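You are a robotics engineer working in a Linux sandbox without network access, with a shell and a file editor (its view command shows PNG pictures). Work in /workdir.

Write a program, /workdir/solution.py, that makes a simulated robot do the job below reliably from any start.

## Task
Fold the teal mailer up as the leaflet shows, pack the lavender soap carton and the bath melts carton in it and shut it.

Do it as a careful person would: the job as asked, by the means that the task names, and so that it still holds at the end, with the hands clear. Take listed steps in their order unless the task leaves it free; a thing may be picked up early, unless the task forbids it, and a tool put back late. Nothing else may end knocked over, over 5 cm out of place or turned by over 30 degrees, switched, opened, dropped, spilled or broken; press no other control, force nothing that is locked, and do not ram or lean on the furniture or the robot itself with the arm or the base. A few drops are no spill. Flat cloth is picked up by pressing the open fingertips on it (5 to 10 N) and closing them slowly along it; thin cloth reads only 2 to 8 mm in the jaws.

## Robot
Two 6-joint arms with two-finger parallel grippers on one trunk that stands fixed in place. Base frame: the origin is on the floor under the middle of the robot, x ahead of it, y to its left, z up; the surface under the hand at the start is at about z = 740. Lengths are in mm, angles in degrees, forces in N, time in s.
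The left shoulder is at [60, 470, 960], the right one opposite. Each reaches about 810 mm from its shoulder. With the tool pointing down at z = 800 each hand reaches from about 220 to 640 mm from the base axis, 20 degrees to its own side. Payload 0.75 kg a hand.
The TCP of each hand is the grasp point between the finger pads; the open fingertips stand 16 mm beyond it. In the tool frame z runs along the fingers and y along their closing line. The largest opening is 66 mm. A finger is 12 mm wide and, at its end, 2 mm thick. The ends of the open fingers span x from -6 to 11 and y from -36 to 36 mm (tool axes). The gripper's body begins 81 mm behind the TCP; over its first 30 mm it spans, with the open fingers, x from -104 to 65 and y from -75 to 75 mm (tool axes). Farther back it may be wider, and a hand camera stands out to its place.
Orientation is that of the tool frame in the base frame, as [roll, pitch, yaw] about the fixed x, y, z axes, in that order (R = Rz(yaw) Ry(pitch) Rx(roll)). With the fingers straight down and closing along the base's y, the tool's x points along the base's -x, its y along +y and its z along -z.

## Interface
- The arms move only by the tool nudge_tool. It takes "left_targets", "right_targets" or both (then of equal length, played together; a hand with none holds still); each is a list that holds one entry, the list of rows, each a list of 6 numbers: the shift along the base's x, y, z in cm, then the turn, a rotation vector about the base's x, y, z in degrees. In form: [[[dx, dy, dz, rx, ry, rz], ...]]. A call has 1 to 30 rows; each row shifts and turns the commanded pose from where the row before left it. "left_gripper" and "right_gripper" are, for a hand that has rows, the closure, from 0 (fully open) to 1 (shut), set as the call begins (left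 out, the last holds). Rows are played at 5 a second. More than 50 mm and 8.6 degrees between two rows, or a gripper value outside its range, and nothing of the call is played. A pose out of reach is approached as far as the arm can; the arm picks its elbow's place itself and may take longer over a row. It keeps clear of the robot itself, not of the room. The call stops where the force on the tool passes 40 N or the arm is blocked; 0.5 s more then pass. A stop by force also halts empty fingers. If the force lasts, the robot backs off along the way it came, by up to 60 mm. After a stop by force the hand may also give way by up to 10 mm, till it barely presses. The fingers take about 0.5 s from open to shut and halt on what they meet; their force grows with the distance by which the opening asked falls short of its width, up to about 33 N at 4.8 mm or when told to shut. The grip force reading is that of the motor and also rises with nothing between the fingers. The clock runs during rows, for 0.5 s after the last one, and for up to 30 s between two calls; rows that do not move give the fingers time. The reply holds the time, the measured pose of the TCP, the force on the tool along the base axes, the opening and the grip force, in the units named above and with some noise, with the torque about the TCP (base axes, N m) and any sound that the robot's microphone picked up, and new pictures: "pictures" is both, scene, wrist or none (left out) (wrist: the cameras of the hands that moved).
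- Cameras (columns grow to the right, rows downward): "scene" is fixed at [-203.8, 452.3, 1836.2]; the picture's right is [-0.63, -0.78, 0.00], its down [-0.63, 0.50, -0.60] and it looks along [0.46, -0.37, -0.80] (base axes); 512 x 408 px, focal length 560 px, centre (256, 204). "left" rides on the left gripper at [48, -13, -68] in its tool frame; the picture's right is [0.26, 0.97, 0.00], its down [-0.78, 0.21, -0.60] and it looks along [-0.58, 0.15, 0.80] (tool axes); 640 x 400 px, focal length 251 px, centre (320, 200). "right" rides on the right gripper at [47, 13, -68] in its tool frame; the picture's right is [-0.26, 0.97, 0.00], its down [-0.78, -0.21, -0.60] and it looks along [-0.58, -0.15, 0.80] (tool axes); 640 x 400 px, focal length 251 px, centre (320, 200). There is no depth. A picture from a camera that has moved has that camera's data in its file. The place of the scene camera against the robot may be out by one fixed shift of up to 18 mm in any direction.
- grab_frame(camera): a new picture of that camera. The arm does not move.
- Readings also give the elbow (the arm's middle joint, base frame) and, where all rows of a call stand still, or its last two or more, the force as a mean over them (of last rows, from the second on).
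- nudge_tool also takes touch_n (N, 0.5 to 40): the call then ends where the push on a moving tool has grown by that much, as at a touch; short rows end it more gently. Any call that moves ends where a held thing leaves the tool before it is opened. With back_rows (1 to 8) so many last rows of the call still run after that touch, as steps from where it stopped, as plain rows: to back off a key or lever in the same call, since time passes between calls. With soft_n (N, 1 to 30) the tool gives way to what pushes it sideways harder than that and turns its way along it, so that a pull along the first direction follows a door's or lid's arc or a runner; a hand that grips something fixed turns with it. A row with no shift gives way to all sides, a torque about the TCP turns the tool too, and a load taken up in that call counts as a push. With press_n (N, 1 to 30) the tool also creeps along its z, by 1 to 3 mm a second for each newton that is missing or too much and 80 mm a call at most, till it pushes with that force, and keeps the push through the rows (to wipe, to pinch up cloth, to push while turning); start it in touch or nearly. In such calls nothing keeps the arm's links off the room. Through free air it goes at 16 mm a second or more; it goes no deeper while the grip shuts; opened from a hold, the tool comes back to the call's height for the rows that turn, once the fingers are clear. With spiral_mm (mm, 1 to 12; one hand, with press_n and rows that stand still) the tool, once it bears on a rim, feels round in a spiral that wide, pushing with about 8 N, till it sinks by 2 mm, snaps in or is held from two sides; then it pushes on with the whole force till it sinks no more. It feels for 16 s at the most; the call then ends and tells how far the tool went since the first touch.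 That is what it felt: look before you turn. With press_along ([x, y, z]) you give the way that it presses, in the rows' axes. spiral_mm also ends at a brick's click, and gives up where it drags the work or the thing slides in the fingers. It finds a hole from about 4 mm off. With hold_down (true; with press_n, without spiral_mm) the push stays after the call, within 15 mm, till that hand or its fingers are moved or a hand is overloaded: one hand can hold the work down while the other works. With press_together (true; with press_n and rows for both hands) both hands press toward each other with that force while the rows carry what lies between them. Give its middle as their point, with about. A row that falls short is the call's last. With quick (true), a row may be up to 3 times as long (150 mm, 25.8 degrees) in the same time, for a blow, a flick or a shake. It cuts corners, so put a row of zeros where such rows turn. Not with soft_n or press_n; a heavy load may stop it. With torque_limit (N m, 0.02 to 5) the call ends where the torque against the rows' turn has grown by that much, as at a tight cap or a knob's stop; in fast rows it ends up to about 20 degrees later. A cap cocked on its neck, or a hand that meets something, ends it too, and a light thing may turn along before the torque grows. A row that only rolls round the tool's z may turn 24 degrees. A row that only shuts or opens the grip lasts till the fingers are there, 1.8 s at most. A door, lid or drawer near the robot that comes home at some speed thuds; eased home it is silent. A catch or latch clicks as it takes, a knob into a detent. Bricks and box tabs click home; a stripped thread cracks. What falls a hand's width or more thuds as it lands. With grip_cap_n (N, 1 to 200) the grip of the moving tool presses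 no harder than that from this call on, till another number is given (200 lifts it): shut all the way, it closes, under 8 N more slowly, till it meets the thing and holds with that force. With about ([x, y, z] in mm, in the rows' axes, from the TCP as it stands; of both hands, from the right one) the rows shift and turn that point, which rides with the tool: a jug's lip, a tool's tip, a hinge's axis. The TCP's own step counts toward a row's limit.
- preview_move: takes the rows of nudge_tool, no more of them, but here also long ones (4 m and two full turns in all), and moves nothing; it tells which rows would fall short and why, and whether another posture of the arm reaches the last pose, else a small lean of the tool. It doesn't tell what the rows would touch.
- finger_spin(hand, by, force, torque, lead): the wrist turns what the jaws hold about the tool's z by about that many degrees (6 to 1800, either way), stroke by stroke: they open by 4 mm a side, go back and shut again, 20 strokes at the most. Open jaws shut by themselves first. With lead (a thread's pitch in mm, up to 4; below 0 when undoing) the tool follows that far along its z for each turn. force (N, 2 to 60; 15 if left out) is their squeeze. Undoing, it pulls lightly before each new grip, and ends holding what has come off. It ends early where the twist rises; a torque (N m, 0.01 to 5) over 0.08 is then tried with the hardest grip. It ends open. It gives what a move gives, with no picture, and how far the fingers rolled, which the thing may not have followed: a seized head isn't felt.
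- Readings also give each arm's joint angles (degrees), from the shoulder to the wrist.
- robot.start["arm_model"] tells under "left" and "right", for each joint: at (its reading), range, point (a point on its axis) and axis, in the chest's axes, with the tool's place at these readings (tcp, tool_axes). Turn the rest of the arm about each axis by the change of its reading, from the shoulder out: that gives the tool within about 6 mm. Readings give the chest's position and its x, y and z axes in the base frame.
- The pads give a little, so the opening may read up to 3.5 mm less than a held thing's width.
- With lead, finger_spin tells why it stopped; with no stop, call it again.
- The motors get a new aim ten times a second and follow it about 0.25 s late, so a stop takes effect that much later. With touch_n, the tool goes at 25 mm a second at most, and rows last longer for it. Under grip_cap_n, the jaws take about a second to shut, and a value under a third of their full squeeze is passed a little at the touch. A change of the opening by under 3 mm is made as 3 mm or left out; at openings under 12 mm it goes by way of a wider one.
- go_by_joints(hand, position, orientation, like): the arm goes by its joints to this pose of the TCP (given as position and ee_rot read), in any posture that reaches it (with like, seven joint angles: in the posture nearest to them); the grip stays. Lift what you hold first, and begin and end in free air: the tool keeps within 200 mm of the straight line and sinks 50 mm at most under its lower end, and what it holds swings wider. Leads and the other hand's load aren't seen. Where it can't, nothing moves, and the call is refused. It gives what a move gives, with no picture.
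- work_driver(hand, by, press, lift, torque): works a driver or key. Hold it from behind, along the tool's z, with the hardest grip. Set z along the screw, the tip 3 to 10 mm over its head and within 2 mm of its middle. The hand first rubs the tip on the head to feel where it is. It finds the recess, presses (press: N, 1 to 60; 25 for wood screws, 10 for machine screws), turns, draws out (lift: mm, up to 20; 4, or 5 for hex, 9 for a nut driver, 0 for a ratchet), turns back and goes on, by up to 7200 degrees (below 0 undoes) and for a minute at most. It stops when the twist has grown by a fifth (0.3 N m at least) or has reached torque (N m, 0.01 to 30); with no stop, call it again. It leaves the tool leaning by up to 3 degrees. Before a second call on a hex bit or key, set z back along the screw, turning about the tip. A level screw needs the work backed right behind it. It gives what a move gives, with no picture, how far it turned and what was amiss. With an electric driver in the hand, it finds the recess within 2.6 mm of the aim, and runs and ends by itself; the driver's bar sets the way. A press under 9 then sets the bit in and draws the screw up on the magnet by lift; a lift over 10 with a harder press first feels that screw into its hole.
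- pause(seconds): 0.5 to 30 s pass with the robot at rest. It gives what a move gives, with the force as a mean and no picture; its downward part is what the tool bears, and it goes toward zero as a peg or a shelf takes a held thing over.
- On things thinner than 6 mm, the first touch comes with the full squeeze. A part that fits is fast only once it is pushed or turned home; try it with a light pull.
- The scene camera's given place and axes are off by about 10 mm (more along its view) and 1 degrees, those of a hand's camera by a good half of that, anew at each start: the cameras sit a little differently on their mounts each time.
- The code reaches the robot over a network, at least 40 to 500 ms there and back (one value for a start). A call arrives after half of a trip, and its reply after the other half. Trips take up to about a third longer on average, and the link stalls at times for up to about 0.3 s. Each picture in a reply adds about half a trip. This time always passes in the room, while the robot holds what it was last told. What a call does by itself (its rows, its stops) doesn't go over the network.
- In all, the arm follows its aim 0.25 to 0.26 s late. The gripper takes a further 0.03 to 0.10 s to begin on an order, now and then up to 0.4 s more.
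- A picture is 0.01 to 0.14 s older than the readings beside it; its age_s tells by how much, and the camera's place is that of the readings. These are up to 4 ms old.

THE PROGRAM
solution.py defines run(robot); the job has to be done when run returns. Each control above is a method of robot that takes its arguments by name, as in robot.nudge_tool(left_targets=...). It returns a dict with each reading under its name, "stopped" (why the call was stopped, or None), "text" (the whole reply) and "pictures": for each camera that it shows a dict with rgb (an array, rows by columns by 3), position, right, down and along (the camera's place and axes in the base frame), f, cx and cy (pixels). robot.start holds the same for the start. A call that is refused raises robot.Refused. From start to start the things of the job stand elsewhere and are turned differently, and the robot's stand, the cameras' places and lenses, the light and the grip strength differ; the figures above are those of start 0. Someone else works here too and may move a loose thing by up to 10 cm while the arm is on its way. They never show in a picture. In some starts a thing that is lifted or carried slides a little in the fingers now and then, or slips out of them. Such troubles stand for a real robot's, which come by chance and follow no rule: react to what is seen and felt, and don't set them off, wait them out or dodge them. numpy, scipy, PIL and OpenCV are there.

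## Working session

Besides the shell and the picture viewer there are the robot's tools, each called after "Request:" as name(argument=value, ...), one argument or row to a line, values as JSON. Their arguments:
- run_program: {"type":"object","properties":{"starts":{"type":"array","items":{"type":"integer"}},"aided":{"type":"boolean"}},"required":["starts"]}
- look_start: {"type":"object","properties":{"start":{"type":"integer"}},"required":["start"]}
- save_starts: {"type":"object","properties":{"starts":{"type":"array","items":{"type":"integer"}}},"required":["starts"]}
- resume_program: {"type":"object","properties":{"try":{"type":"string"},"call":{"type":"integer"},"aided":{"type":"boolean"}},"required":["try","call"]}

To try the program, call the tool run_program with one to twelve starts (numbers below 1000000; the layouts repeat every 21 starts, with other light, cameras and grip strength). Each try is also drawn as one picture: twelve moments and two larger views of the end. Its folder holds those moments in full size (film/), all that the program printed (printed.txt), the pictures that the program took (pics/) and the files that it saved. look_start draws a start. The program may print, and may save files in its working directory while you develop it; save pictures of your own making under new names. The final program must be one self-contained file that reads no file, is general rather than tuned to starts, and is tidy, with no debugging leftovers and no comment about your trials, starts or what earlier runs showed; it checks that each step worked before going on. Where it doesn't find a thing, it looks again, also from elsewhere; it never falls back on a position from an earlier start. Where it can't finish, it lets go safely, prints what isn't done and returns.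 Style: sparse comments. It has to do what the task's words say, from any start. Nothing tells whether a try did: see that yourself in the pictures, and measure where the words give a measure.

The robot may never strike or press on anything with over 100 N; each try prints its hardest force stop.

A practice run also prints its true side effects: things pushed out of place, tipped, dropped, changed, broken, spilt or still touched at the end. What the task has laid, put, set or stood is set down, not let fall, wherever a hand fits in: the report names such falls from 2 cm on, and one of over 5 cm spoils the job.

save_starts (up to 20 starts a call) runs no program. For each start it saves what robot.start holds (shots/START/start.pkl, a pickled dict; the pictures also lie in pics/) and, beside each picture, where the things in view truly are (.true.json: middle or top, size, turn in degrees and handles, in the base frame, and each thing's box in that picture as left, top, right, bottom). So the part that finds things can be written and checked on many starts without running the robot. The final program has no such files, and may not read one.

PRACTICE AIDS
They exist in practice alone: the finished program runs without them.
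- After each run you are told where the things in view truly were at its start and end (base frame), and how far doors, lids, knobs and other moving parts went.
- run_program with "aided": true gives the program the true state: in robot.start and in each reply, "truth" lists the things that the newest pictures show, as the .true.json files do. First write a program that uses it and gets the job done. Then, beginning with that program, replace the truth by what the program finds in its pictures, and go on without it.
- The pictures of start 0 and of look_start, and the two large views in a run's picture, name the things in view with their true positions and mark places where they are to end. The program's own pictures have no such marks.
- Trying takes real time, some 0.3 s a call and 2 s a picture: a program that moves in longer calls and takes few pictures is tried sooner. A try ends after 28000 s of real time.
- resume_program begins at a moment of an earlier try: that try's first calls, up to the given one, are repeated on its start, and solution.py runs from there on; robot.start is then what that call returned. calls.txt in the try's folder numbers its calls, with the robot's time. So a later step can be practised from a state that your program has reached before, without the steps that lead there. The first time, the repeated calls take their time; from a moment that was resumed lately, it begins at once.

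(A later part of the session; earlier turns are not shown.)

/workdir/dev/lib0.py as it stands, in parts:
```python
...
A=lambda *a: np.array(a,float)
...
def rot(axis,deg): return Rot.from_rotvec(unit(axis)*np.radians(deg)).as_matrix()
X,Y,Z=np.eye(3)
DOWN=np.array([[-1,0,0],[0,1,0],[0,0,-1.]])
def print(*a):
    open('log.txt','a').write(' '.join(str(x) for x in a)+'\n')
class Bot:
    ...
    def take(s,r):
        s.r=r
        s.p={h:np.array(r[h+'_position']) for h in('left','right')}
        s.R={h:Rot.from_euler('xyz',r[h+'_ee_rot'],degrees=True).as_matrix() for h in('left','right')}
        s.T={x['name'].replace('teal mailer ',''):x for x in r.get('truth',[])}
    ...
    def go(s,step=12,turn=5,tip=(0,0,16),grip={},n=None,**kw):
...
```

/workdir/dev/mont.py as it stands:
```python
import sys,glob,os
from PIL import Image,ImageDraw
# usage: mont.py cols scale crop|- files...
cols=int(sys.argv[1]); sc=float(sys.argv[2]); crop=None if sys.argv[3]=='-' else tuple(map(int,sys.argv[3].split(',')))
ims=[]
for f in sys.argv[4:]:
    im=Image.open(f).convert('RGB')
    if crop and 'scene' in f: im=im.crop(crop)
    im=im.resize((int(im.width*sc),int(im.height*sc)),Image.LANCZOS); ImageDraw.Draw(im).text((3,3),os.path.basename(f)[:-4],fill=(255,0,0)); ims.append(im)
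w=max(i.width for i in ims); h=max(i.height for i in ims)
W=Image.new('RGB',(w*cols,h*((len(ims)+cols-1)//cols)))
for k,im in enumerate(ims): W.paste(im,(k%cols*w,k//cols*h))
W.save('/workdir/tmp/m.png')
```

```bash
cd /workdir; cat > dev/kin.py <<'E'
import numpy as np
from scipy.spatial.transform import Rotation as Rot
SIDE={'left':1.,'right':-1.}
QLO=np.array([-175,-104,2,-175,-105,-175.]); QHI=np.array([175,70,178,175,126,175.])
def _r(i,a):
    c,s=np.cos(a),np.sin(a)
    return np.array([[[1,0,0],[0,c,-s],[0,s,c]],[[c,0,s],[0,1,0],[-s,0,c]],[[c,-s,0],[s,c,0],[0,0,1]]][i])
LINKS=np.array([[0,0,48.05],[59.55,0,300],[200,0,0],[100,0,0],[104.744,0,0],[95,0,0]])
FLANGE=np.array([[0,0,1],[0,1,0],[-1,0,0.]])
def fk(h,q,full=False):
    s=SIDE[h]; q=np.radians(q)
    p=np.array([60,470*s,960-48.05]); R=np.eye(3); P=[]; Ax=[]; Rs=[]
    for (i,sg,off),a,l in zip(((2,-s,0),(1,1,0),(1,1,-np.pi/2),(0,-s,0),(1,1,0),(0,-s,0)),q,LINKS):
        P.append(p); Ax.append(R[:,i]*sg); R=R@_r(i,sg*a+off); p=p+R@l; Rs.append(R)
    if full: return p,R@FLANGE,np.array(P),np.array(Ax),Rs
    return p,R@FLANGE
def jac(h,q):
    p,R,P,Ax,_=fk(h,q,True)
    return p,R,np.vstack([np.cross(Ax,p-P).T,Ax.T])
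def ik(h,p,R,q0,it=30):
    q=np.array(q0,float); W=np.array([1,1,1,150,150,150.])
    for _ in range(it):
        p0,R0,J=jac(h,q); e=np.r_[p-p0,Rot.from_matrix(R@R0.T).as_rotvec()]*W
        if np.abs(e).max()<0.02: break
        J=J*W[:,None]; d=np.degrees(np.linalg.solve(J.T@J+25*np.eye(6),J.T@e)); d*=min(1,20/np.abs(d).max())
        q=np.clip(q+d,QLO,QHI)
    return q,np.abs(e).max()
def q6(r,h): return np.delete(np.array(r[h+'_joint angles'],float),2)
E
cat > tmp/t.py <<'E'
import sys,pickle; sys.path.insert(0,'dev')
from kin import *
np.set_printoptions(precision=2,suppress=True)
for i in (0,3,15,7):
    d=pickle.load(open(f'shots/{i}/start.pkl','rb'))
    for h in SIDE:
        m=d['arm_model'][h]; q=np.delete(m['at'],2); p,R,P,Ax,_=fk(h,q,True)
        print(h,q,p-d[h+'_position'],np.degrees(Rot.from_matrix(R@Rot.from_euler('xyz',d[h+'_ee_rot'],degrees=True).as_matrix().T).as_rotvec()),np.sum(Ax*np.delete(m['axis'],2,0),1))
        c=d['pictures'][h]; Rm=Rot.from_euler('xyz',d[h+'_ee_rot'],degrees=True).as_matrix()
        print('   cam',Rm.T@(c['position']-d[h+'_position']),Rm.T@c['right'],Rm.T@c['along'])
E
python3 tmp/t.py
```

```text
left [41.54 12.38 88.66  0.08 80.19 41.33] [0.08 0.35 0.01] [-0.05  0.08  0.01] [1. 1. 1. 1. 1. 1.]
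   cam [ 47.33 -12.11 -68.04] [0.26 0.97 0.  ] [-0.58  0.15  0.8 ]
right [51.31 13.26 76.7   0.01 91.36 50.97] [-0.12 -0.16 -0.04] [-0.02  0.04  0.03] [1. 1. 1. 1. 1. 1.]
   cam [ 46.97  12.86 -67.69] [-0.26  0.97 -0.  ] [-0.58 -0.15  0.8 ]
left [27.55 -6.87 95.52  0.01 92.47 27.32] [-0.17  0.11  0.13] [ 0.01 -0.   -0.03] [1. 1. 1. 1. 1. 1.]
   cam [ 47.45 -12.77 -68.2 ] [0.26 0.97 0.  ] [-0.58  0.15  0.8 ]
right [55.28 31.69 57.89  0.04 91.82 54.84] [-0.11 -0.07 -0.1 ] [-0.02  0.04  0.03] [1. 1. 1. 1. 1. 1.]
   cam [ 47.26  11.43 -67.58] [-0.26  0.97  0.  ] [-0.58 -0.15  0.8 ]
left [-42.58   3.64 102.5   -0.06  75.47 -42.53] [-0.29  0.04 -0.05] [-0.05  0.03 -0.08] [1. 1. 1. 1. 1. 1.]
   cam [ 47.66 -12.21 -68.01] [0.26 0.97 0.  ] [-0.58  0.15  0.8 ]
right [50.15  7.07 81.17  0.18 92.9  49.82] [ 0.04 -0.12 -0.  ] [0.04 0.07 0.03] [1. 1. 1. 1. 1. 1.]
   cam [ 46.97  13.4  -67.64] [-0.26  0.97  0.  ] [-0.58 -0.15  0.8 ]
left [52.56 20.11 71.77 -0.01 89.41 52.29] [-0.12 -0.07  0.  ] [ 0.03  0.08 -0.06] [1. 1. 1. 1. 1. 1.]
   cam [ 47.48 -12.88 -68.06] [0.26 0.97 0.  ] [-0.58  0.15  0.8 ]
right [33.62 12.57 82.58 -0.05 86.17 33.34] [-0.16 -0.03 -0.07] [0.03 0.08 0.08] [1. 1. 1. 1. 1. 1.]
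   cam [ 47.74  11.42 -67.54] [-0.26  0.97  0.  ] [-0.58 -0.15  0.8 ]
```

```bash
cd /workdir; cat > dev/e3.py <<'E'
def run(robot):
    b=Bot(robot); rng=np.random.default_rng(1); data=[]
    m=b.T['teal mailer']; c=A(*m['centre']); Rb=rot(Z,m['yaw'])
    feat=np.array([c+Rb@A(u,v,0) for u,v in[(225,55),(225,-55),(-225,55),(-225,-55),(140,-100),(-140,-100),(0,-120),(140,90),(-140,90),(130,190),(-130,190),(80,280),(-80,280),(85,0),(-85,0)]])
    body=np.array([[x,y,z] for x in(-104,65) for y in(-75,75) for z in(-81,-130)])
    b.go(left=[(A(330,420,1000),DOWN)],right=[(A(330,-420,1000),DOWN)],step=30)
    for h in('left','right'):
        s=SIDE[h]; k=0
        while k<28:
            tip=c+A(rng.uniform(-130,150),s*rng.uniform(-80,260),rng.choice([40,70,120,200]))
            az=rng.uniform(0,2*np.pi); R=rot(A(np.cos(az),np.sin(az),0),rng.uniform(0,55))@rot(Z,-s*rng.uniform(-40,130))@DOWN
            p=tip-16*R[:,2]; q,e=ik(h,p,R,q6(b.r,h))
            if e>0.5 or abs(q[3])>100 or q[4]<15 or (q>QHI-4).any() or (q<QLO+4).any() or abs(q[5])>150: continue
            B=p+body@R.T
            if B[:,2].min()<790 or B[:,0].min()<150 or B[:,0].max()>600: continue
            cam=p+R@A(47,-13*s,-68); d=(feat-cam)@R; zz=d@A(-.58,.15*s,.8); u=d@A(.26*s,.97,0)/zz*251; v=d@A(-.78,.21*s,-.6)/zz*251
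            if ((zz>0)&(abs(u)<310)&(v>-195)&(v<-30+abs(u)*.3)).sum()<4: continue
            up=max(tip[2],b.tip(h)[2],840)
            t0=b.tip(h); t0[2]=up
            ok=b.go(**{h:[(t0,None),(A(tip[0],tip[1],up),R),(tip,R),(None,None)]},grip={h:1},step=35,turn=8,pictures='wrist'); k+=1
            b.take(dict(b.r,pictures=robot.grab_frame(camera=h)['pictures'])) if False else None
            data.append((h,b.r,b.cmd[h],ok)); print(h,k,ok,q,q6(b.r,h)-q)
        t0=b.tip(h); t0[2]=950
        b.go(**{h:[(t0,None),(A(330,420*s,1000),DOWN)]},step=35,turn=8)
    pickle.dump(data,open('data.pkl','wb'))
E
cat dev/kin.py dev/lib0.py dev/e3.py > solution.py
```

```text
(no output)
```

Request:
run_program(
  starts=[3,15],
  aided=true,
)

```text
start 3: the program ran to its end; ended at 141 s after 60 calls; force stops 0; side effects: none; picture: runs/006_start3/film.png
truly, at the start (base frame, mm): teal mailer middle [303.0, 68.0, 741.0], turned -90.0 degrees; lavender soap carton middle [456.0, 439.0, 749.0], turned -54.0 degrees; teal mailer inside top [307.0, 68.0, 743.0], turned -90.0 degrees; bath melts carton middle [558.0, -111.0, 749.0], turned 90.0 degrees; teal mailer right back ear middle [390.0, -47.0, 741.0], turned to 0.0 degrees (shut 90.0, open 0.0); teal mailer right outer wall middle [303.0, -57.0, 741.0], turned to -0.0 degrees (shut 90.0, open 0.0); teal mailer right wall top middle [303.0, -92.0, 741.0], turned to 0.0 degrees (shut 90.0, open 0.0); teal mailer right inner wall middle [303.0, -126.0, 741.0], turned to 0.0 degrees (shut 90.0, open 0.0); teal mailer right lid wing middle [478.0, -37.0, 741.0], turned to 0.0 degrees (shut 90.0, open 0.0); teal mailer back wall middle [391.0, 68.0, 741.0], turned to -0.0 degrees (shut 90.0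, open 0.0); teal mailer right front ear middle [216.0, -47.0, 741.0], turned to -0.0 degrees (shut 90.0, open 0.0); teal mailer lid middle [477.0, 68.0, 741.0], turned to -0.0 degrees (shut 90.0, open 0.0); teal mailer front wall middle [215.0, 68.0, 741.0], turned to 0.0 degrees (shut 90.0, open 0.0); teal mailer left inner wall middle [303.0, 262.0, 741.0], turned to 0.0 degrees (shut 90.0, open 0.0); teal mailer left wall top middle [303.0, 228.0, 741.0], turned to 0.0 degrees (shut 90.0, open 0.0); teal mailer left back ear middle [389.0, 183.0, 741.0], turned to 0.0 degrees (shut 90.0, open 0.0)
truly, at the end (base frame, mm): teal mailer middle [303.0, 68.0, 741.0], turned -90.0 degrees; lavender soap carton middle [456.0, 439.0, 749.0], turned -54.0 degrees; teal mailer inside top [307.0, 68.0, 743.0], turned -90.0 degrees; bath melts carton middle [558.0, -111.0, 749.0], turned 90.0 degrees; teal mailer lid middle [477.0, 68.0, 741.0], turned to -0.0 degrees (shut 90.0, open 0.0); teal mailer back wall middle [391.0, 68.0, 741.0], turned to -0.0 degrees (shut 90.0, open 0.0); teal mailer right lid wing middle [478.0, -37.0, 741.0], turned to 0.0 degrees (shut 90.0, open 0.0); teal mailer right back ear middle [390.0, -47.0, 741.0], turned to 0.0 degrees (shut 90.0, open 0.0); teal mailer left outer wall middle [303.0, 193.0, 741.0], turned to -0.0 degrees (shut 90.0, open 0.0); teal mailer front wall middle [215.0, 68.0, 741.0], turned to 0.0 degrees (shut 90.0, open 0.0); teal mailer left front ear middle [216.0, 183.0, 741.0], turned to -0.0 degrees (shut 90.0, open 0.0); teal mailer tuck flap middle [560.0, 68.0, 741.0], turned to -0.0 degrees (shut 90.0, open 0.0); teal mailer left wall top middle [303.0, 228.0, 741.0], turned to 0.0 degrees (shut 90.0,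 open 0.0); teal mailer left lid wing middle [478.0, 173.0, 741.0], turned to 0.0 degrees (shut 90.0, open 0.0); teal mailer left back ear middle [389.0, 183.0, 741.0], turned to 0.0 degrees (shut 90.0, open 0.0); teal mailer right outer wall middle [303.0, -57.0, 741.0], turned to -0.0 degrees (shut 90.0, open 0.0)
truly, parts that move: teal mailer right back ear turns from 90 (shut) to 0 (open) degrees: 0 at the start, 0 to 0 on the way, 0 at the end; teal mailer right outer wall turns from 90 (shut) to 0 (open) degrees: -0 at the start, -0 to -0 on the way, -0 at the end; teal mailer right wall top turns from 90 (shut) to 0 (open) degrees: 0 at the start, 0 to 0 on the way, 0 at the end; teal mailer right inner wall turns from 90 (shut) to 0 (open) degrees: 0 at the start, 0 to 0 on the way, 0 at the end; teal mailer right lid wing turns from 90 (shut) to 0 (open) degrees: 0 at the start, 0 to 0 on the way, 0 at the end; teal mailer back wall turns from 90 (shut) to 0 (open) degrees: -0 at the start, -0 to -0 on the way, -0 at the end; teal mailer right front ear turns from 90 (shut) to 0 (open) degrees: -0 at the start, -0 to -0 on the way, -0 at the end; teal mailer lid turns from 90 (shut) to 0 (open) degrees: -0 at the start, -0 to -0 on the way, -0 at the end

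start 15: the program ran to its end; ended at 134 s after 68 calls; force stops 0; side effects: none; picture: runs/006_start15/film.png
truly, at the start (base frame, mm): teal mailer middle [348.0, 19.0, 741.0], turned -96.0 degrees; lavender soap carton middle [535.0, 204.0, 749.0], turned 55.0 degrees; teal mailer inside top [352.0, 19.0, 743.0], turned -96.0 degrees; bath melts carton middle [442.0, -269.0, 749.0], turned -25.0 degrees; teal mailer right inner wall middle [327.0, -174.0, 741.0], turned to 0.0 degrees (shut 90.0, open 0.0); teal mailer right wall top middle [330.0, -140.0, 741.0], turned to 0.0 degrees (shut 90.0, open 0.0); teal mailer right outer wall middle [334.0, -105.0, 741.0], turned to -0.0 degrees (shut 90.0, open 0.0); teal mailer right front ear middle [249.0, -86.0, 741.0], turned to -0.0 degrees (shut 90.0, open 0.0); teal mailer right back ear middle [422.0, -105.0, 741.0], turned to 0.0 degrees (shut 90.0, open 0.0); teal mailer front wall middle [261.0, 29.0, 741.0], turned to 0.0 degrees (shut 90.0, open 0.0); teal mailer right lid wing middle [510.0, -105.0, 741.0], turned to 0.0 degrees (shut 90.0, open 0.0); teal mailer back wall middle [436.0, 9.0, 741.0], turned to -0.0 degrees (shut 90.0, open 0.0); teal mailer lid middle [521.0, 0.0, 741.0], turned to -0.0 degrees (shut 90.0, open 0.0); teal mailer left front ear middle [275.0, 143.0, 741.0], turned to -0.0 degrees (shut 90.0, open 0.0); teal mailer left outer wall middle [362.0, 143.0, 741.0], turned to -0.0 degrees (shut 90.0, open 0.0)
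truly, at the end (base frame, mm): teal mailer middle [348.0, 19.0, 741.0], turned -96.0 degrees; lavender soap carton middle [535.0, 204.0, 749.0], turned 55.0 degrees; teal mailer inside top [352.0, 19.0, 743.0], turned -96.0 degrees; bath melts carton middle [442.0, -269.0, 749.0], turned -25.0 degrees; teal mailer front wall middle [261.0, 29.0, 741.0], turned to 0.0 degrees (shut 90.0, open 0.0); teal mailer right front ear middle [249.0, -86.0, 741.0], turned to -0.0 degrees (shut 90.0, open 0.0); teal mailer left front ear middle [275.0, 143.0, 741.0], turned to -0.0 degrees (shut 90.0, open 0.0); teal mailer right outer wall middle [334.0, -105.0, 741.0], turned to -0.0 degrees (shut 90.0, open 0.0); teal mailer right wall top middle [330.0, -140.0, 741.0], turned to 0.0 degrees (shut 90.0, open 0.0); teal mailer right inner wall middle [327.0, -174.0, 741.0], turned to 0.0 degrees (shut 90.0, open 0.0); teal mailer left outer wall middle [362.0, 143.0, 741.0], turned to -0.0 degrees (shut 90.0, open 0.0); teal mailer left wall top middle [366.0, 178.0, 741.0], turned to 0.0 degrees (shut 90.0, open 0.0); teal mailer right back ear middle [422.0, -105.0, 741.0], turned to 0.0 degrees (shut 90.0, open 0.0); teal mailer back wall middle [436.0, 9.0, 741.0], turned to -0.0 degrees (shut 90.0, open 0.0); teal mailer left inner wall middle [370.0, 212.0, 741.0], turned to 0.0 degrees (shut 90.0, open 0.0); teal mailer left back ear middle [447.0, 124.0, 741.0], turned to 0.0 degrees (shut 90.0, open 0.0)
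truly, parts that move: teal mailer right inner wall turns from 90 (shut) to 0 (open) degrees: 0 at the start, 0 to 0 on the way, 0 at the end; teal mailer right wall top turns from 90 (shut) to 0 (open) degrees: 0 at the start, 0 to 0 on the way, 0 at the end; teal mailer right outer wall turns from 90 (shut) to 0 (open) degrees: -0 at the start, -0 to -0 on the way, -0 at the end; teal mailer right front ear turns from 90 (shut) to 0 (open) degrees: -0 at the start, -0 to -0 on the way, -0 at the end; teal mailer right back ear turns from 90 (shut) to 0 (open) degrees: 0 at the start, 0 to 0 on the way, 0 at the end; teal mailer front wall turns from 90 (shut) to 0 (open) degrees: 0 at the start, 0 to 0 on the way, 0 at the end; teal mailer right lid wing turns from 90 (shut) to 0 (open) degrees: 0 at the start, 0 to 0 on the way, 0 at the end; teal mailer back wall turns from 90 (shut) to 0 (open) degrees: -0 at the start, -0 to -0 on the way, -0 at the end
```

```bash
cd /workdir; d=$(ls -d runs/* | tail -2|head -1); ls $d; head -20 $d/log.txt;  python3 dev/mont.py 4 0.6 - $(ls $d/pics/*.png | sed -n '4~4p' | head -16)
```

```text
calls.txt
data.pkl
film
film.png
log.txt
pics
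printed.txt
solution.py
left 1 True [ 43.8  -1.8 137.2 -41.5  25.3  71.8] [ 0.1 -0.9  0.1 -1.4  1.4  1.2]
left 2 True [ 41.5 -13.3 124.9   4.8  63.8 -26.5] [-0.7 -1.   0.8 -0.1  0.3 -0.3]
left 3 True [ 44.7  36.   72.   -6.4  66.4 -52.4] [-0.8 -0.7  1.2  0.4 -0.8 -0.8]
left 4 True [58.4 11.2 95.9 -5.9 78.9 17.9] [-0.1  0.6  0.2 -1.   0.2 -0.1]
left 5 True [ 43.3  47.   36.1   0.3  95.6 -31.1] [-0.1 -0.7  2.3 -0.  -1.4 -0.2]
left 6 True [ 61.6  22.8 110.9 -28.4  27.4  25. ] [-0.3 -0.6  0.6 -1.5  0.1  1.3]
left 7 True [27.1 29.1 86.6 22.5 63.1 38.4] [ 0.2  0.  -0.1 -1.4  1.3  0.8]
left 8 True [ 33.2 -10.4 123.5  17.5  68.5 -77.4] [-1.3  0.1 -0.3  0.4  0.7 -0.5]
left 9 True [ 39.5  11.9  97.4  21.9  73.3 -13. ] [-0.4 -0.6  0.7 -1.1  0.1  0.3]
left 10 True [ 32.8  22.7  96.3   7.6  46.4 -64.8] [-0.2 -0.7  0.5  0.8 -0.1 -0.8]
left 11 True [62.2 16.4 99.5 22.7 24.  -5.2] [-0.1 -0.5  0.4 -1.8  0.2  1.8]
left 12 True [ 41.5 -13.3 125.    6.3  62.8 -43. ] [ 0.2 -0.2  0.  -0.2  0.   0.2]
left 13 True [64.7 57.5 47.3 -1.5 84.6 72.4] [ -0.3  -1.7 -26.9  -1.4  29.9  -2.8]
left 14 True [30.7 22.3 79.2 -5.1 82.6 10.3] [ 33.7  34.3 -61.9   2.2  34.5  59.3]
left 15 True [ 61.3  35.5  85.1 -17.9  66.5 105.8] [  3.2  22.4 -70.5  15.   51.9 -36.2]
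left 16 True [46.9 29.6 72.1 23.4 59.3 -3.2] [ 17.6  28.8 -58.7 -26.3  59.8  72.9]
left 17 True [52.1 31.3 80.8 -5.6 57.9 34.6] [ 16.1  21.1 -54.6  -1.2  67.3  52.4]
left 18 True [47.4 30.8 83.9 16.9 79.6 -8.5] [ 21.4  21.5 -57.6 -23.5  46.1  96.6]
left 19 True [ 51.8   9.5 110.4  52.9  40.4 -53.3] [ 17.   42.8 -84.  -59.3  85.3 141.6]
left 20 True [ 45.7   8.3 117.7 -15.1  53.6  66.4] [ 23.6  43.9 -91.4   8.8  72.6  22.2]
```

View /workdir/tmp/m.png

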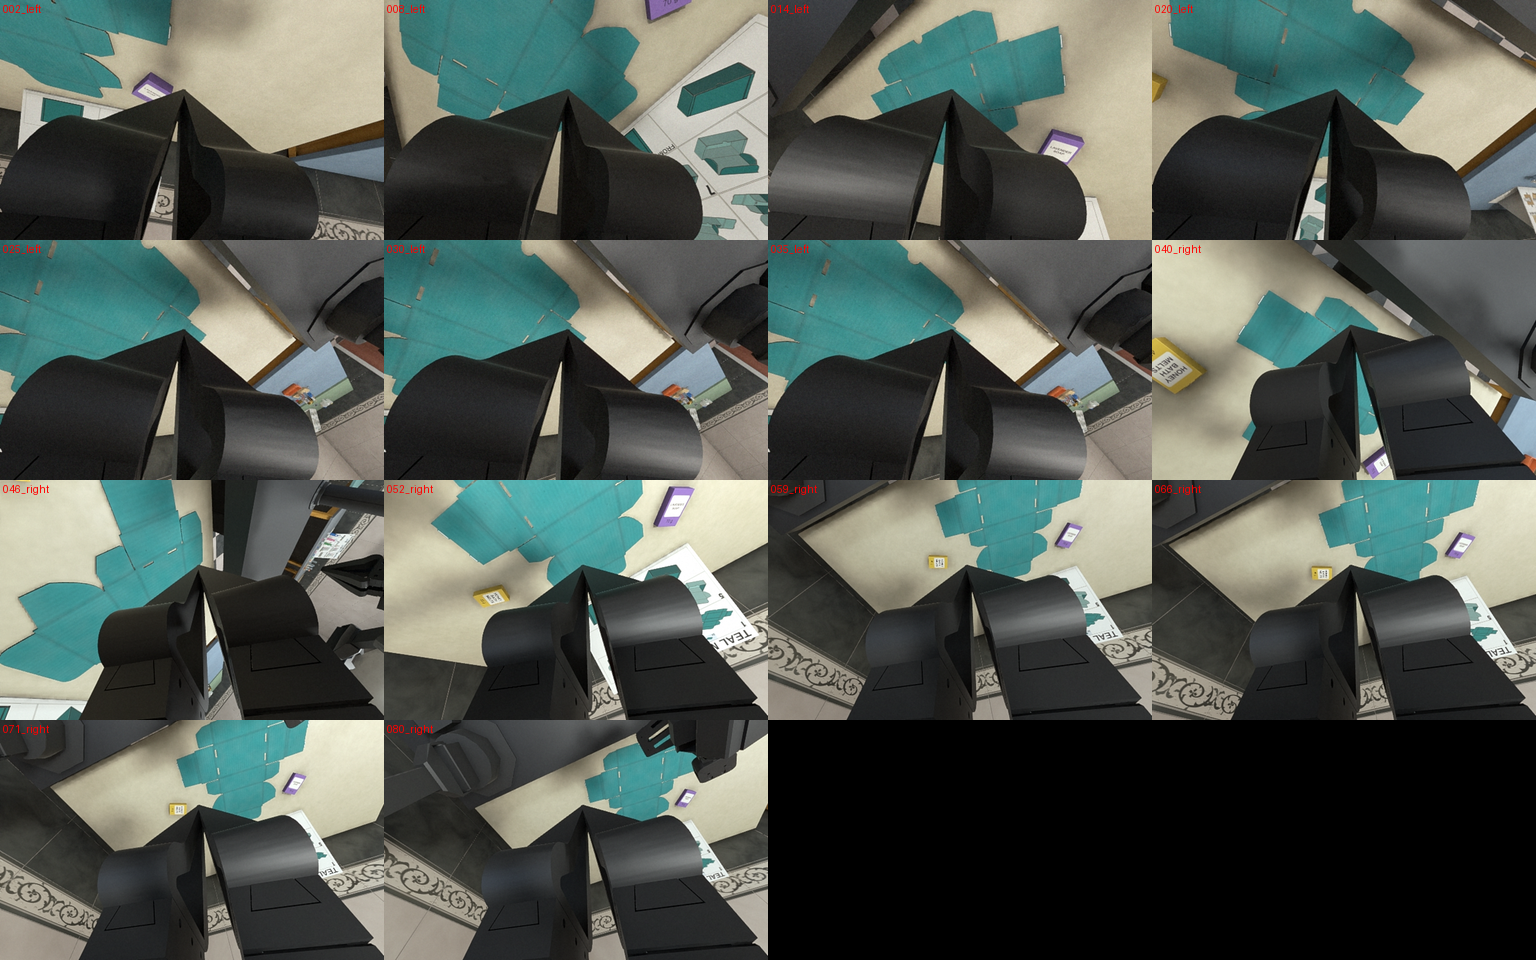

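```bash
cd /workdir; cat > tmp/t.py <<'E'
import sys,pickle,cv2; sys.path.insert(0,'dev')
from kin import *
d=pickle.load(open('shots/15/start.pkl','rb'))
def rect(c,cen,yaw,sc=2.5):
    u,v=np.meshgrid(np.arange(-260,260,1/sc),np.arange(310,-150,-1/sc))
    a=np.radians(yaw); P=np.stack([cen[0]+u*np.cos(a)-v*np.sin(a),cen[1]+u*np.sin(a)+v*np.cos(a),u*0+742.8],-1)-c['position']
    z=P@c['along']; x=P@c['right']/z*c['f']+c['cx']-.5; y=P@c['down']/z*c['f']+c['cy']-.5
    im=cv2.remap(c['rgb'],x.astype('f4'),y.astype('f4'),cv2.INTER_CUBIC)
    return im
im=rect(d['pictures']['scene'],(348,19),-96,3)
for k in range(-250,310,50):
    cv2.line(im,((k+260)*3,0),((k+260)*3,1400),(255,0,0),1); cv2.line(im,(0,(310-k)*3),(1600,(310-k)*3),(255,0,0),1)
cv2.imwrite('tmp/m.png',im[...,::-1])
E
python3 tmp/t.py
```

```text
(no output)
```

View /workdir/tmp/m.png

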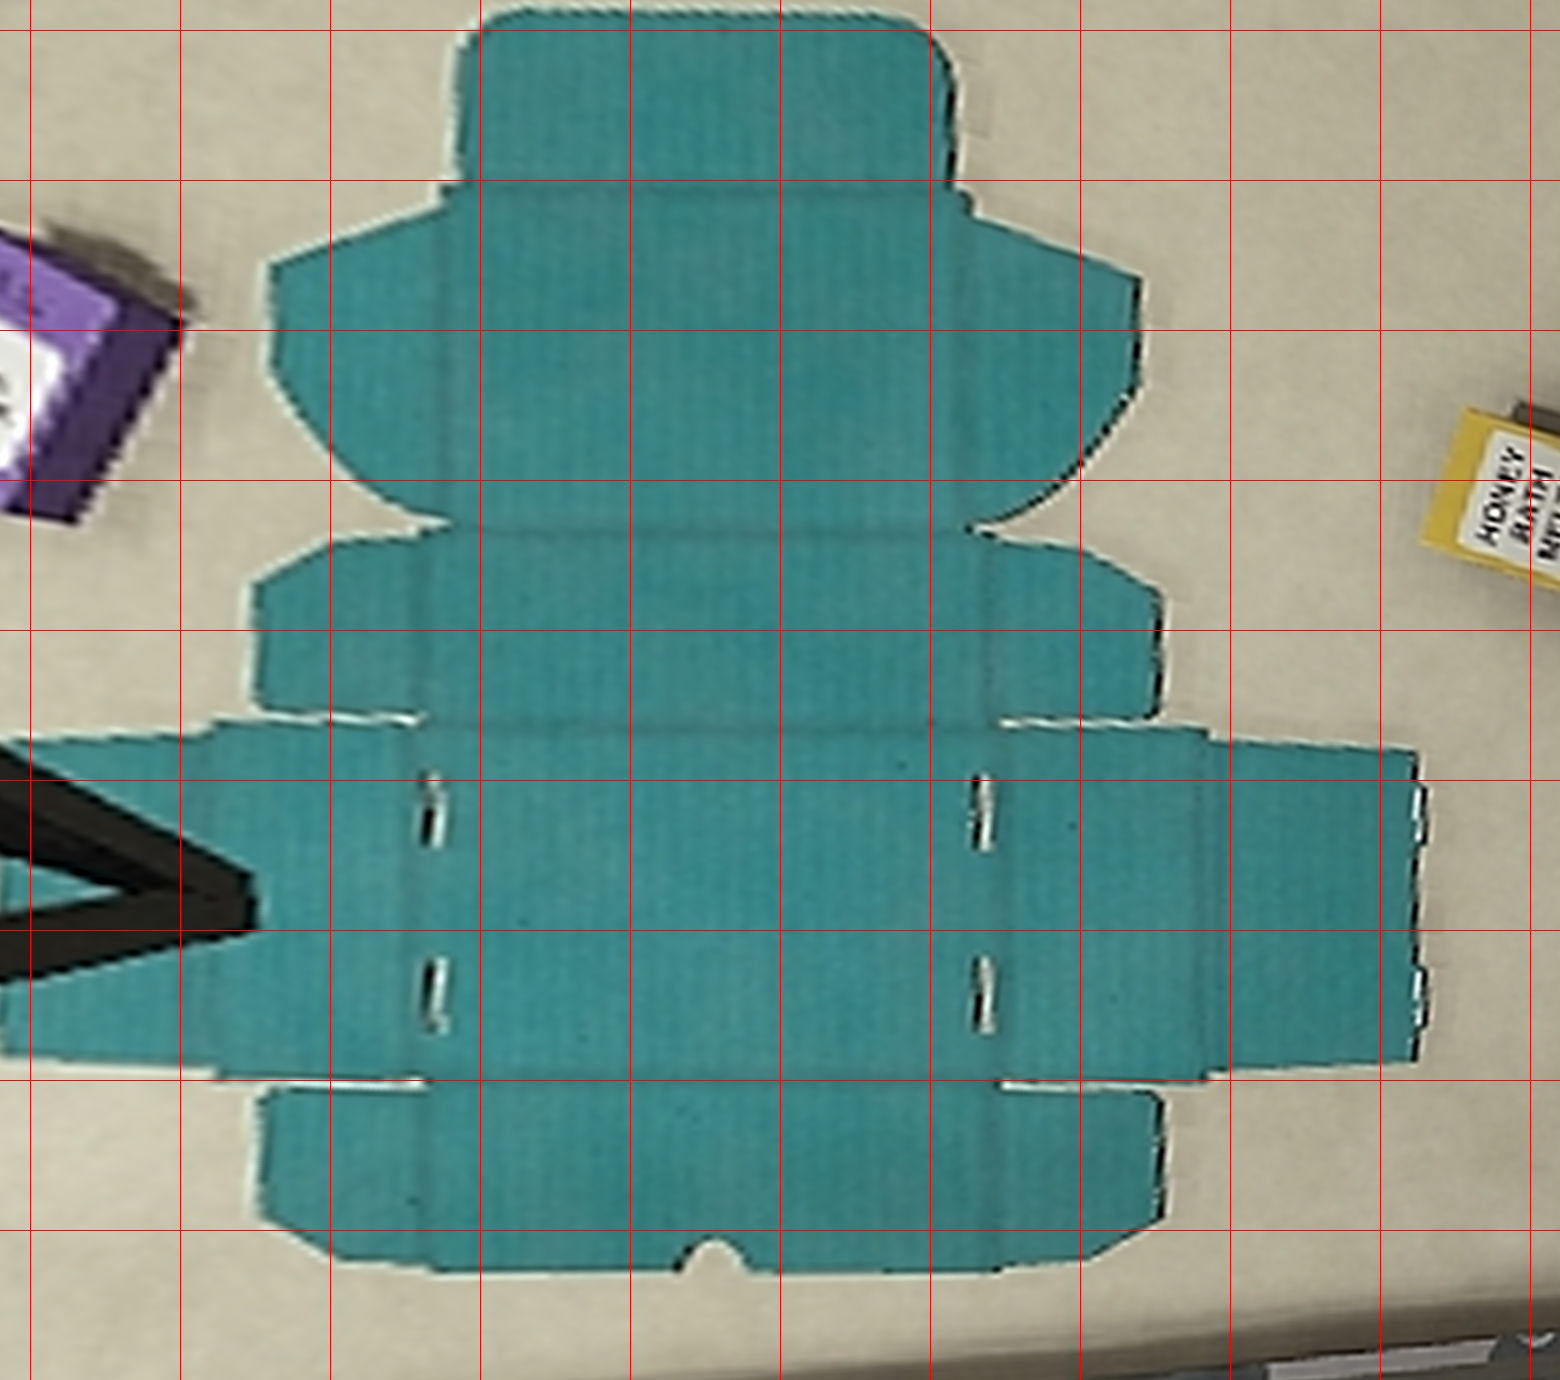

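```bash
cd /workdir; cat > dev/flatfit.py <<'E'
import sys,pickle,cv2; sys.path.insert(0,'/workdir/dev')
from kin import *
from scipy.ndimage import map_coordinates
np.set_printoptions(precision=1,suppress=True,linewidth=200)
HALF=np.array([(0,-109),(7.5,-112),(11,-119),(90,-119),(120,-116),(142.4,-103),(142.4,-62),(139,-59),(90,-59),(93,-56.3),(160,-56.3),(163,-53),(225,-50),(225,50),(163,53),(160,56.3),(93,56.3),(90,59),(139,59),(142.4,62),(142.4,103),(120,116),(90,119),(82,122),(100,128),(116,141),(128,156),(136,170),(136,203),(82,223),(82,229),(77,229),(77,265),(72,279),(57,285),(0,285)],float)
def outline(H=None):
    H=HALF if H is None else H
    return np.vstack([H,(H*[-1,1])[-2:0:-1]])
def samples(poly,step=4,skip=()):
    P=[];N=[];I=[]
    for i,(a,b) in enumerate(zip(poly,np.roll(poly,-1,0))):
        L=np.linalg.norm(b-a); n=int(L/step)
        if L<7: continue
        for k in range(n):
            t=(k+.5)/n; P.append(a+(b-a)*t); N.append(np.array([b[1]-a[1],a[0]-b[0]])/L); I.append((i,t))
    return np.array(P),np.array(N),np.array(I)
def teal(rgb):
    f=cv2.GaussianBlur(rgb.astype('f4'),(0,0),0.7); return (np.minimum(f[...,1],f[...,2]+8)-f[...,0])/(f[...,1]+15),f
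def proj(c,T,P):
    d=(P-T[0])@T[1]; return d[:,:2]/d[:,2:]*c['f']+[c['cx']-.5,c['cy']-.5],d[:,2]
def camT(c): return np.array(c['position'],float),Rot.from_matrix(np.array([c['right'],c['down'],c['along']]).T).as_matrix()
def fit(c,T,cen,yaw,H=None,ranges=(40,25,16,10,6,4,3,3),prior=1):
    P2,N2,I=samples(outline(H)); R=Rot.from_euler('z',yaw,degrees=True).as_matrix()
    gap=(abs(abs(P2[:,1])-57.5)<3)&(abs(P2[:,0])<146)
    P2,N2,I=P2[~gap],N2[~gap],I[~gap]
    P=np.c_[P2,P2[:,0]*0]@R.T+[cen[0],cen[1],742.8]; N=np.c_[N2,N2[:,0]*0]@R.T
    t,f=teal(c['rgb']); lum=f.sum(2)/3; hi=np.percentile(t[t>.15],60); T0=T
    for rg in ranges:
        Q=P.copy(); Q[np.sum((T[0]-P)*N,1)>0,2]-=2.8
        x,z=proj(c,T,Q); tg=proj(c,T,Q+np.cross([0,0,1],N))[0]-x; tg/=np.linalg.norm(tg,axis=1)[:,None]; n=np.c_[tg[:,1],-tg[:,0]]
        n*=np.sign(np.sum(n*(proj(c,T,Q+N)[0]-x),1))[:,None]
        s=np.arange(-rg-4,rg+4.01,.5); X=x[:,None]+n[:,None]*s[None,:,None]
        pr=map_coordinates(t,[X[...,1],X[...,0]],order=1,cval=np.nan); lu=map_coordinates(lum,[X[...,1],X[...,0]],order=1,cval=np.nan); rd=map_coordinates(f[...,0],[X[...,1],X[...,0]],order=1,cval=np.nan)
        k=np.arange(8,len(s)-8)
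        ok=(pr[:,k-8]>hi*.5)&(pr[:,k+6]<hi*.3)&(lu[:,k+8]>lu[:,k-8]*1.0)
        g=np.nan_to_num(rd[:,k+1]-rd[:,k-1])*ok/(1+(s[k]/rg)**2); j=g.argmax(1); good=(g.max(1)>5)&(z>10)
        a=np.arange(len(j)); jj=np.clip(j,1,len(k)-2); den=g[a,jj-1]-2*g[a,jj]+g[a,jj+1]; off=s[k][j]+np.clip(np.where(den<0,.25*(g[a,jj-1]-g[a,jj+1])/np.minimum(den,-1e-6),0),-.3,.3)
        tgt=x+n*off[:,None]
        for it in range(4):
            def res(d): return np.sum((proj(c,(T[0]+d[:3],Rot.from_rotvec(d[3:]/200).as_matrix()@T[1]),Q[good])[0]-tgt[good])*n[good],1)
            r=res(np.zeros(6)); J=np.array([(res(np.eye(6)[i]*.01)-r)/.01 for i in range(6)]).T
            w=1/(1+(r/max(.7,rg/5))**2); d0=np.r_[T[0]-T0[0],200*Rot.from_matrix(T[1]@T0[1].T).as_rotvec()]; lam=prior*(rg/15)**2*.3
            Hh=J.T@(J*w[:,None]); d=-np.linalg.solve(Hh+lam*np.eye(6),J.T@(w*r)+lam*d0); T=(T[0]+d[:3],Rot.from_rotvec(d[3:]/200).as_matrix()@T[1])
    mm=np.sum((proj(c,T,Q+N)[0]-proj(c,T,Q)[0])*n,1)
    return T,dict(r=r,good=good,I=I[good],mm=mm[good],x=x,H=Hh,w=w,J=J)
def rect(c,T,cen,yaw,sc=2.5):
    u,v=np.meshgrid(np.arange(-260,260,1/sc),np.arange(310,-150,-1/sc))
    a=np.radians(yaw); P=np.stack([cen[0]+u*np.cos(a)-v*np.sin(a),cen[1]+u*np.sin(a)+v*np.cos(a),u*0+742.8],-1)
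    x,z=proj(c,T,P.reshape(-1,3)); x=x.reshape(*u.shape,2).astype('f4'); x[z.reshape(u.shape)<0]=-9
    return cv2.remap(c['rgb'],x[...,0],x[...,1],cv2.INTER_CUBIC),z.reshape(u.shape)
if __name__=='__main__':
    out=[]
    for st,cen,yaw in((3,(303,68),-90),(15,(348,19),-96.4)):
        for h,r,cmd,ok in pickle.load(open(f'runs/006_start{st}/data.pkl','rb')):
            c=r['pictures'][h]; T0=camT(c); T,inf=fit(c,T0,cen,yaw)
            out.append((st,h,r,T,inf,cen,yaw))
            if len(out)%4==0: print(st,h,q6(r,h),T[0]-T0[0],np.degrees(Rot.from_matrix(T[1]@T0[1].T).as_rotvec()),inf['good'].sum(),round(np.median(abs(inf['r'])),2))
    pickle.dump(out,open('tmp/fits.pkl','wb'))
E
python3 dev/flatfit.py
```

```text
3 left [ 43.5  23.8  93.6  -5.4  58.3 -52.6] [ -2.3  -9.2 -13.3] [-0.  -3.4 -2.6] 109 0.2
3 left [ 37.7   0.7 112.9  22.8  70.2 -15.8] [  0.8  -8.3 -15.1] [ 1.  -2.8 -1. ] 184 0.23
3 left [56.1 45.9 63.8 -2.9 74.2 59.6] [ -2.4  -6.7 -17.6] [ 0.2 -4.1 -1.6] 80 0.23
3 left [ 45.1  49.6  60.8  24.4  62.9 -45.4] [ -5.3 -12.7 -12.4] [ 0.7 -3.8 -0.6] 118 0.24
3 left [ 42.2  64.7  15.   19.4 108.7  -7.1] [ -1.1 -16.6 -10.9] [ 0.  -3.8 -0.1] 137 0.24
3 left [ 42.1  64.4  14.5  19.5 109.1  -6.9] [ -2.1 -15.6 -15.9] [ 0.9 -2.8 -0. ] 133 0.22
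3 left [ 42.1  64.5  14.4  19.5 109.1  -6.9] [ -2.4 -15.7 -15.8] [ 0.9 -2.8 -0. ] 134 0.21
3 right [70.4 24.3 78.   1.4 58.2 60.7] [-1.7  1.2  0.4] [-1.8 -1.5  0.9] 206 0.31
3 right [ 72.7  46.   54.7 -19.8  75.9 109.9] [1.3 5.5 1.3] [-2.  -1.6  0.2] 193 0.25
3 right [71.2 61.1 14.9 -8.1 89.7 55.3] [-5.8 -4.6 -1.3] [-1.2 -1.8  0.1] 166 0.29
3 right [71.2 63.4 11.9 -8.1 90.9 55. ] [-5.9 -5.1 -1.3] [-1.2 -1.8  0.2] 161 0.29
3 right [71.7 63.8 11.6 -8.2 91.1 55.4] [-6.2 -5.3 -1.6] [-1.1 -1.9  0.3] 159 0.29
3 right [71.9 63.9 11.3 -8.3 91.1 55.6] [-6.1 -5.6 -1.6] [-1.1 -1.9  0.3] 159 0.24
3 right [72.3 63.8 11.4 -8.4 91.  55.8] [-6.3 -5.7 -1.6] [-1.  -2.   0.3] 159 0.27
15 left [58.3 11.8 96.1 -6.9 79.1 17.8] [2.1 4.8 1. ] [-2.   0.5  0.7] 184 0.27
15 left [ 31.9 -10.3 123.2  17.9  69.2 -77.9] [ 7.5  0.3 -1.1] [-2.2  0.2  1.2] 242 0.2
15 left [ 41.7 -13.5 125.    6.1  62.8 -42.8] [ 4.9  1.9 -0.6] [-2.2  0.   1. ] 193 0.22
15 left [ 64.5  58.4  13.4  -2.9 119.1  69.7] [-3.2  5.4  3.3] [-1.7  0.2 -0.2] 184 0.33
15 left [ 69.3  52.2  26.3  -6.3 126.2  88.6] [-2.8  2.1  6. ] [-1.1  1.   0.2] 94 0.2
15 left [ 70.3  51.8  26.6  -6.1 125.3  89.5] [-2.7  1.4  5.8] [-1.1  0.9  0.2] 103 0.18
15 left [ 82.5  49.2  29.1  -0.6 125.2 103.9] [-5.8  3.5  5.1] [-1.1  0.9  0. ] 107 0.26
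15 right [ 42.9  39.9  55.2  30.   86.8 -54.7] [ 8.9 -3.9  5.5] [-2.1 -1.1 -1.3] 138 0.17
15 right [64.3 23.9 79.8 -9.2 57.1 47.3] [-6.8  0.8 12.4] [ 0.1 -1.8 -1.2] 189 0.31
15 right [ 53.3  18.1  33.    2.5 125.8  57.6] [-1.8 -2.9 11.7] [-0.2 -1.7 -3.9] 232 0.14
15 right [ 56.3  15.6  34.7   2.1 125.6  60.6] [-1.9 -3.2 12. ] [-0.  -1.7 -3.9] 232 0.16
15 right [ 59.4   7.3  42.1   1.9 125.8  63.4] [-2.9 -1.2 13.5] [-0.1 -1.7 -4. ] 245 0.16
15 right [ 73.3 -11.4  76.   -0.3 109.6  75.9] [-3.2 -3.5 12.2] [ 0.6 -2.3 -3.2] 160 0.21
15 right [ 93.7 -28.7 103.4  -2.9  98.6  96. ] [-5.6 -0.4 14.2] [ 1.4 -2.3 -2.8] 126 0.24
```

```bash
cd /workdir; cat > tmp/t.py <<'E'
import sys; sys.path.insert(0,'dev')
from flatfit import *
out=pickle.load(open('tmp/fits.pkl','rb'))
acc=0;ws=0; sc=5
for st,h,r,T,inf,cen,yaw in out:
    if inf['good'].sum()<90: continue
    c=r['pictures'][h]; im,z=rect(c,T,cen,yaw,sc); im=im.astype('f4'); t,f=teal(im)
    ref=np.median(im[t>.3],0); lum=im.sum(2)/3
    ok=((t>.3)|(lum>ref.mean()*.8)).astype('f4'); ok=cv2.erode(cv2.morphologyEx(ok,cv2.MORPH_CLOSE,np.ones((21,21))),np.ones((11,11)))
    w=ok*(100/np.maximum(z,60))**4
    im=im/ref*[60,130,130]; acc=acc+im*w[...,None]; ws=ws+w
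acc=acc+acc[:,::-1]; ws=ws+ws[:,::-1]
im=np.clip(acc/(ws[...,None]+1e-9),0,255).astype('u1').copy()
O=outline(); cv2.polylines(im,[np.int32(np.c_[(O[:,0]+260)*sc,(310-O[:,1])*sc]*16)],True,(255,0,0),1,cv2.LINE_AA,4)
a=im[(310-295)*sc:(310-40)*sc,260*sc:(260+150)*sc]; b=im[(310-70)*sc:(310+125)*sc,260*sc:(260+235)*sc]
W=np.zeros((a.shape[0],a.shape[1]+b.shape[1],3),'u1'); W[:,:a.shape[1]]=a; W[:b.shape[0],a.shape[1]:]=b
cv2.imwrite('tmp/m.png',W[...,::-1])
E
python3 tmp/t.py
```

```text
(no output)
```

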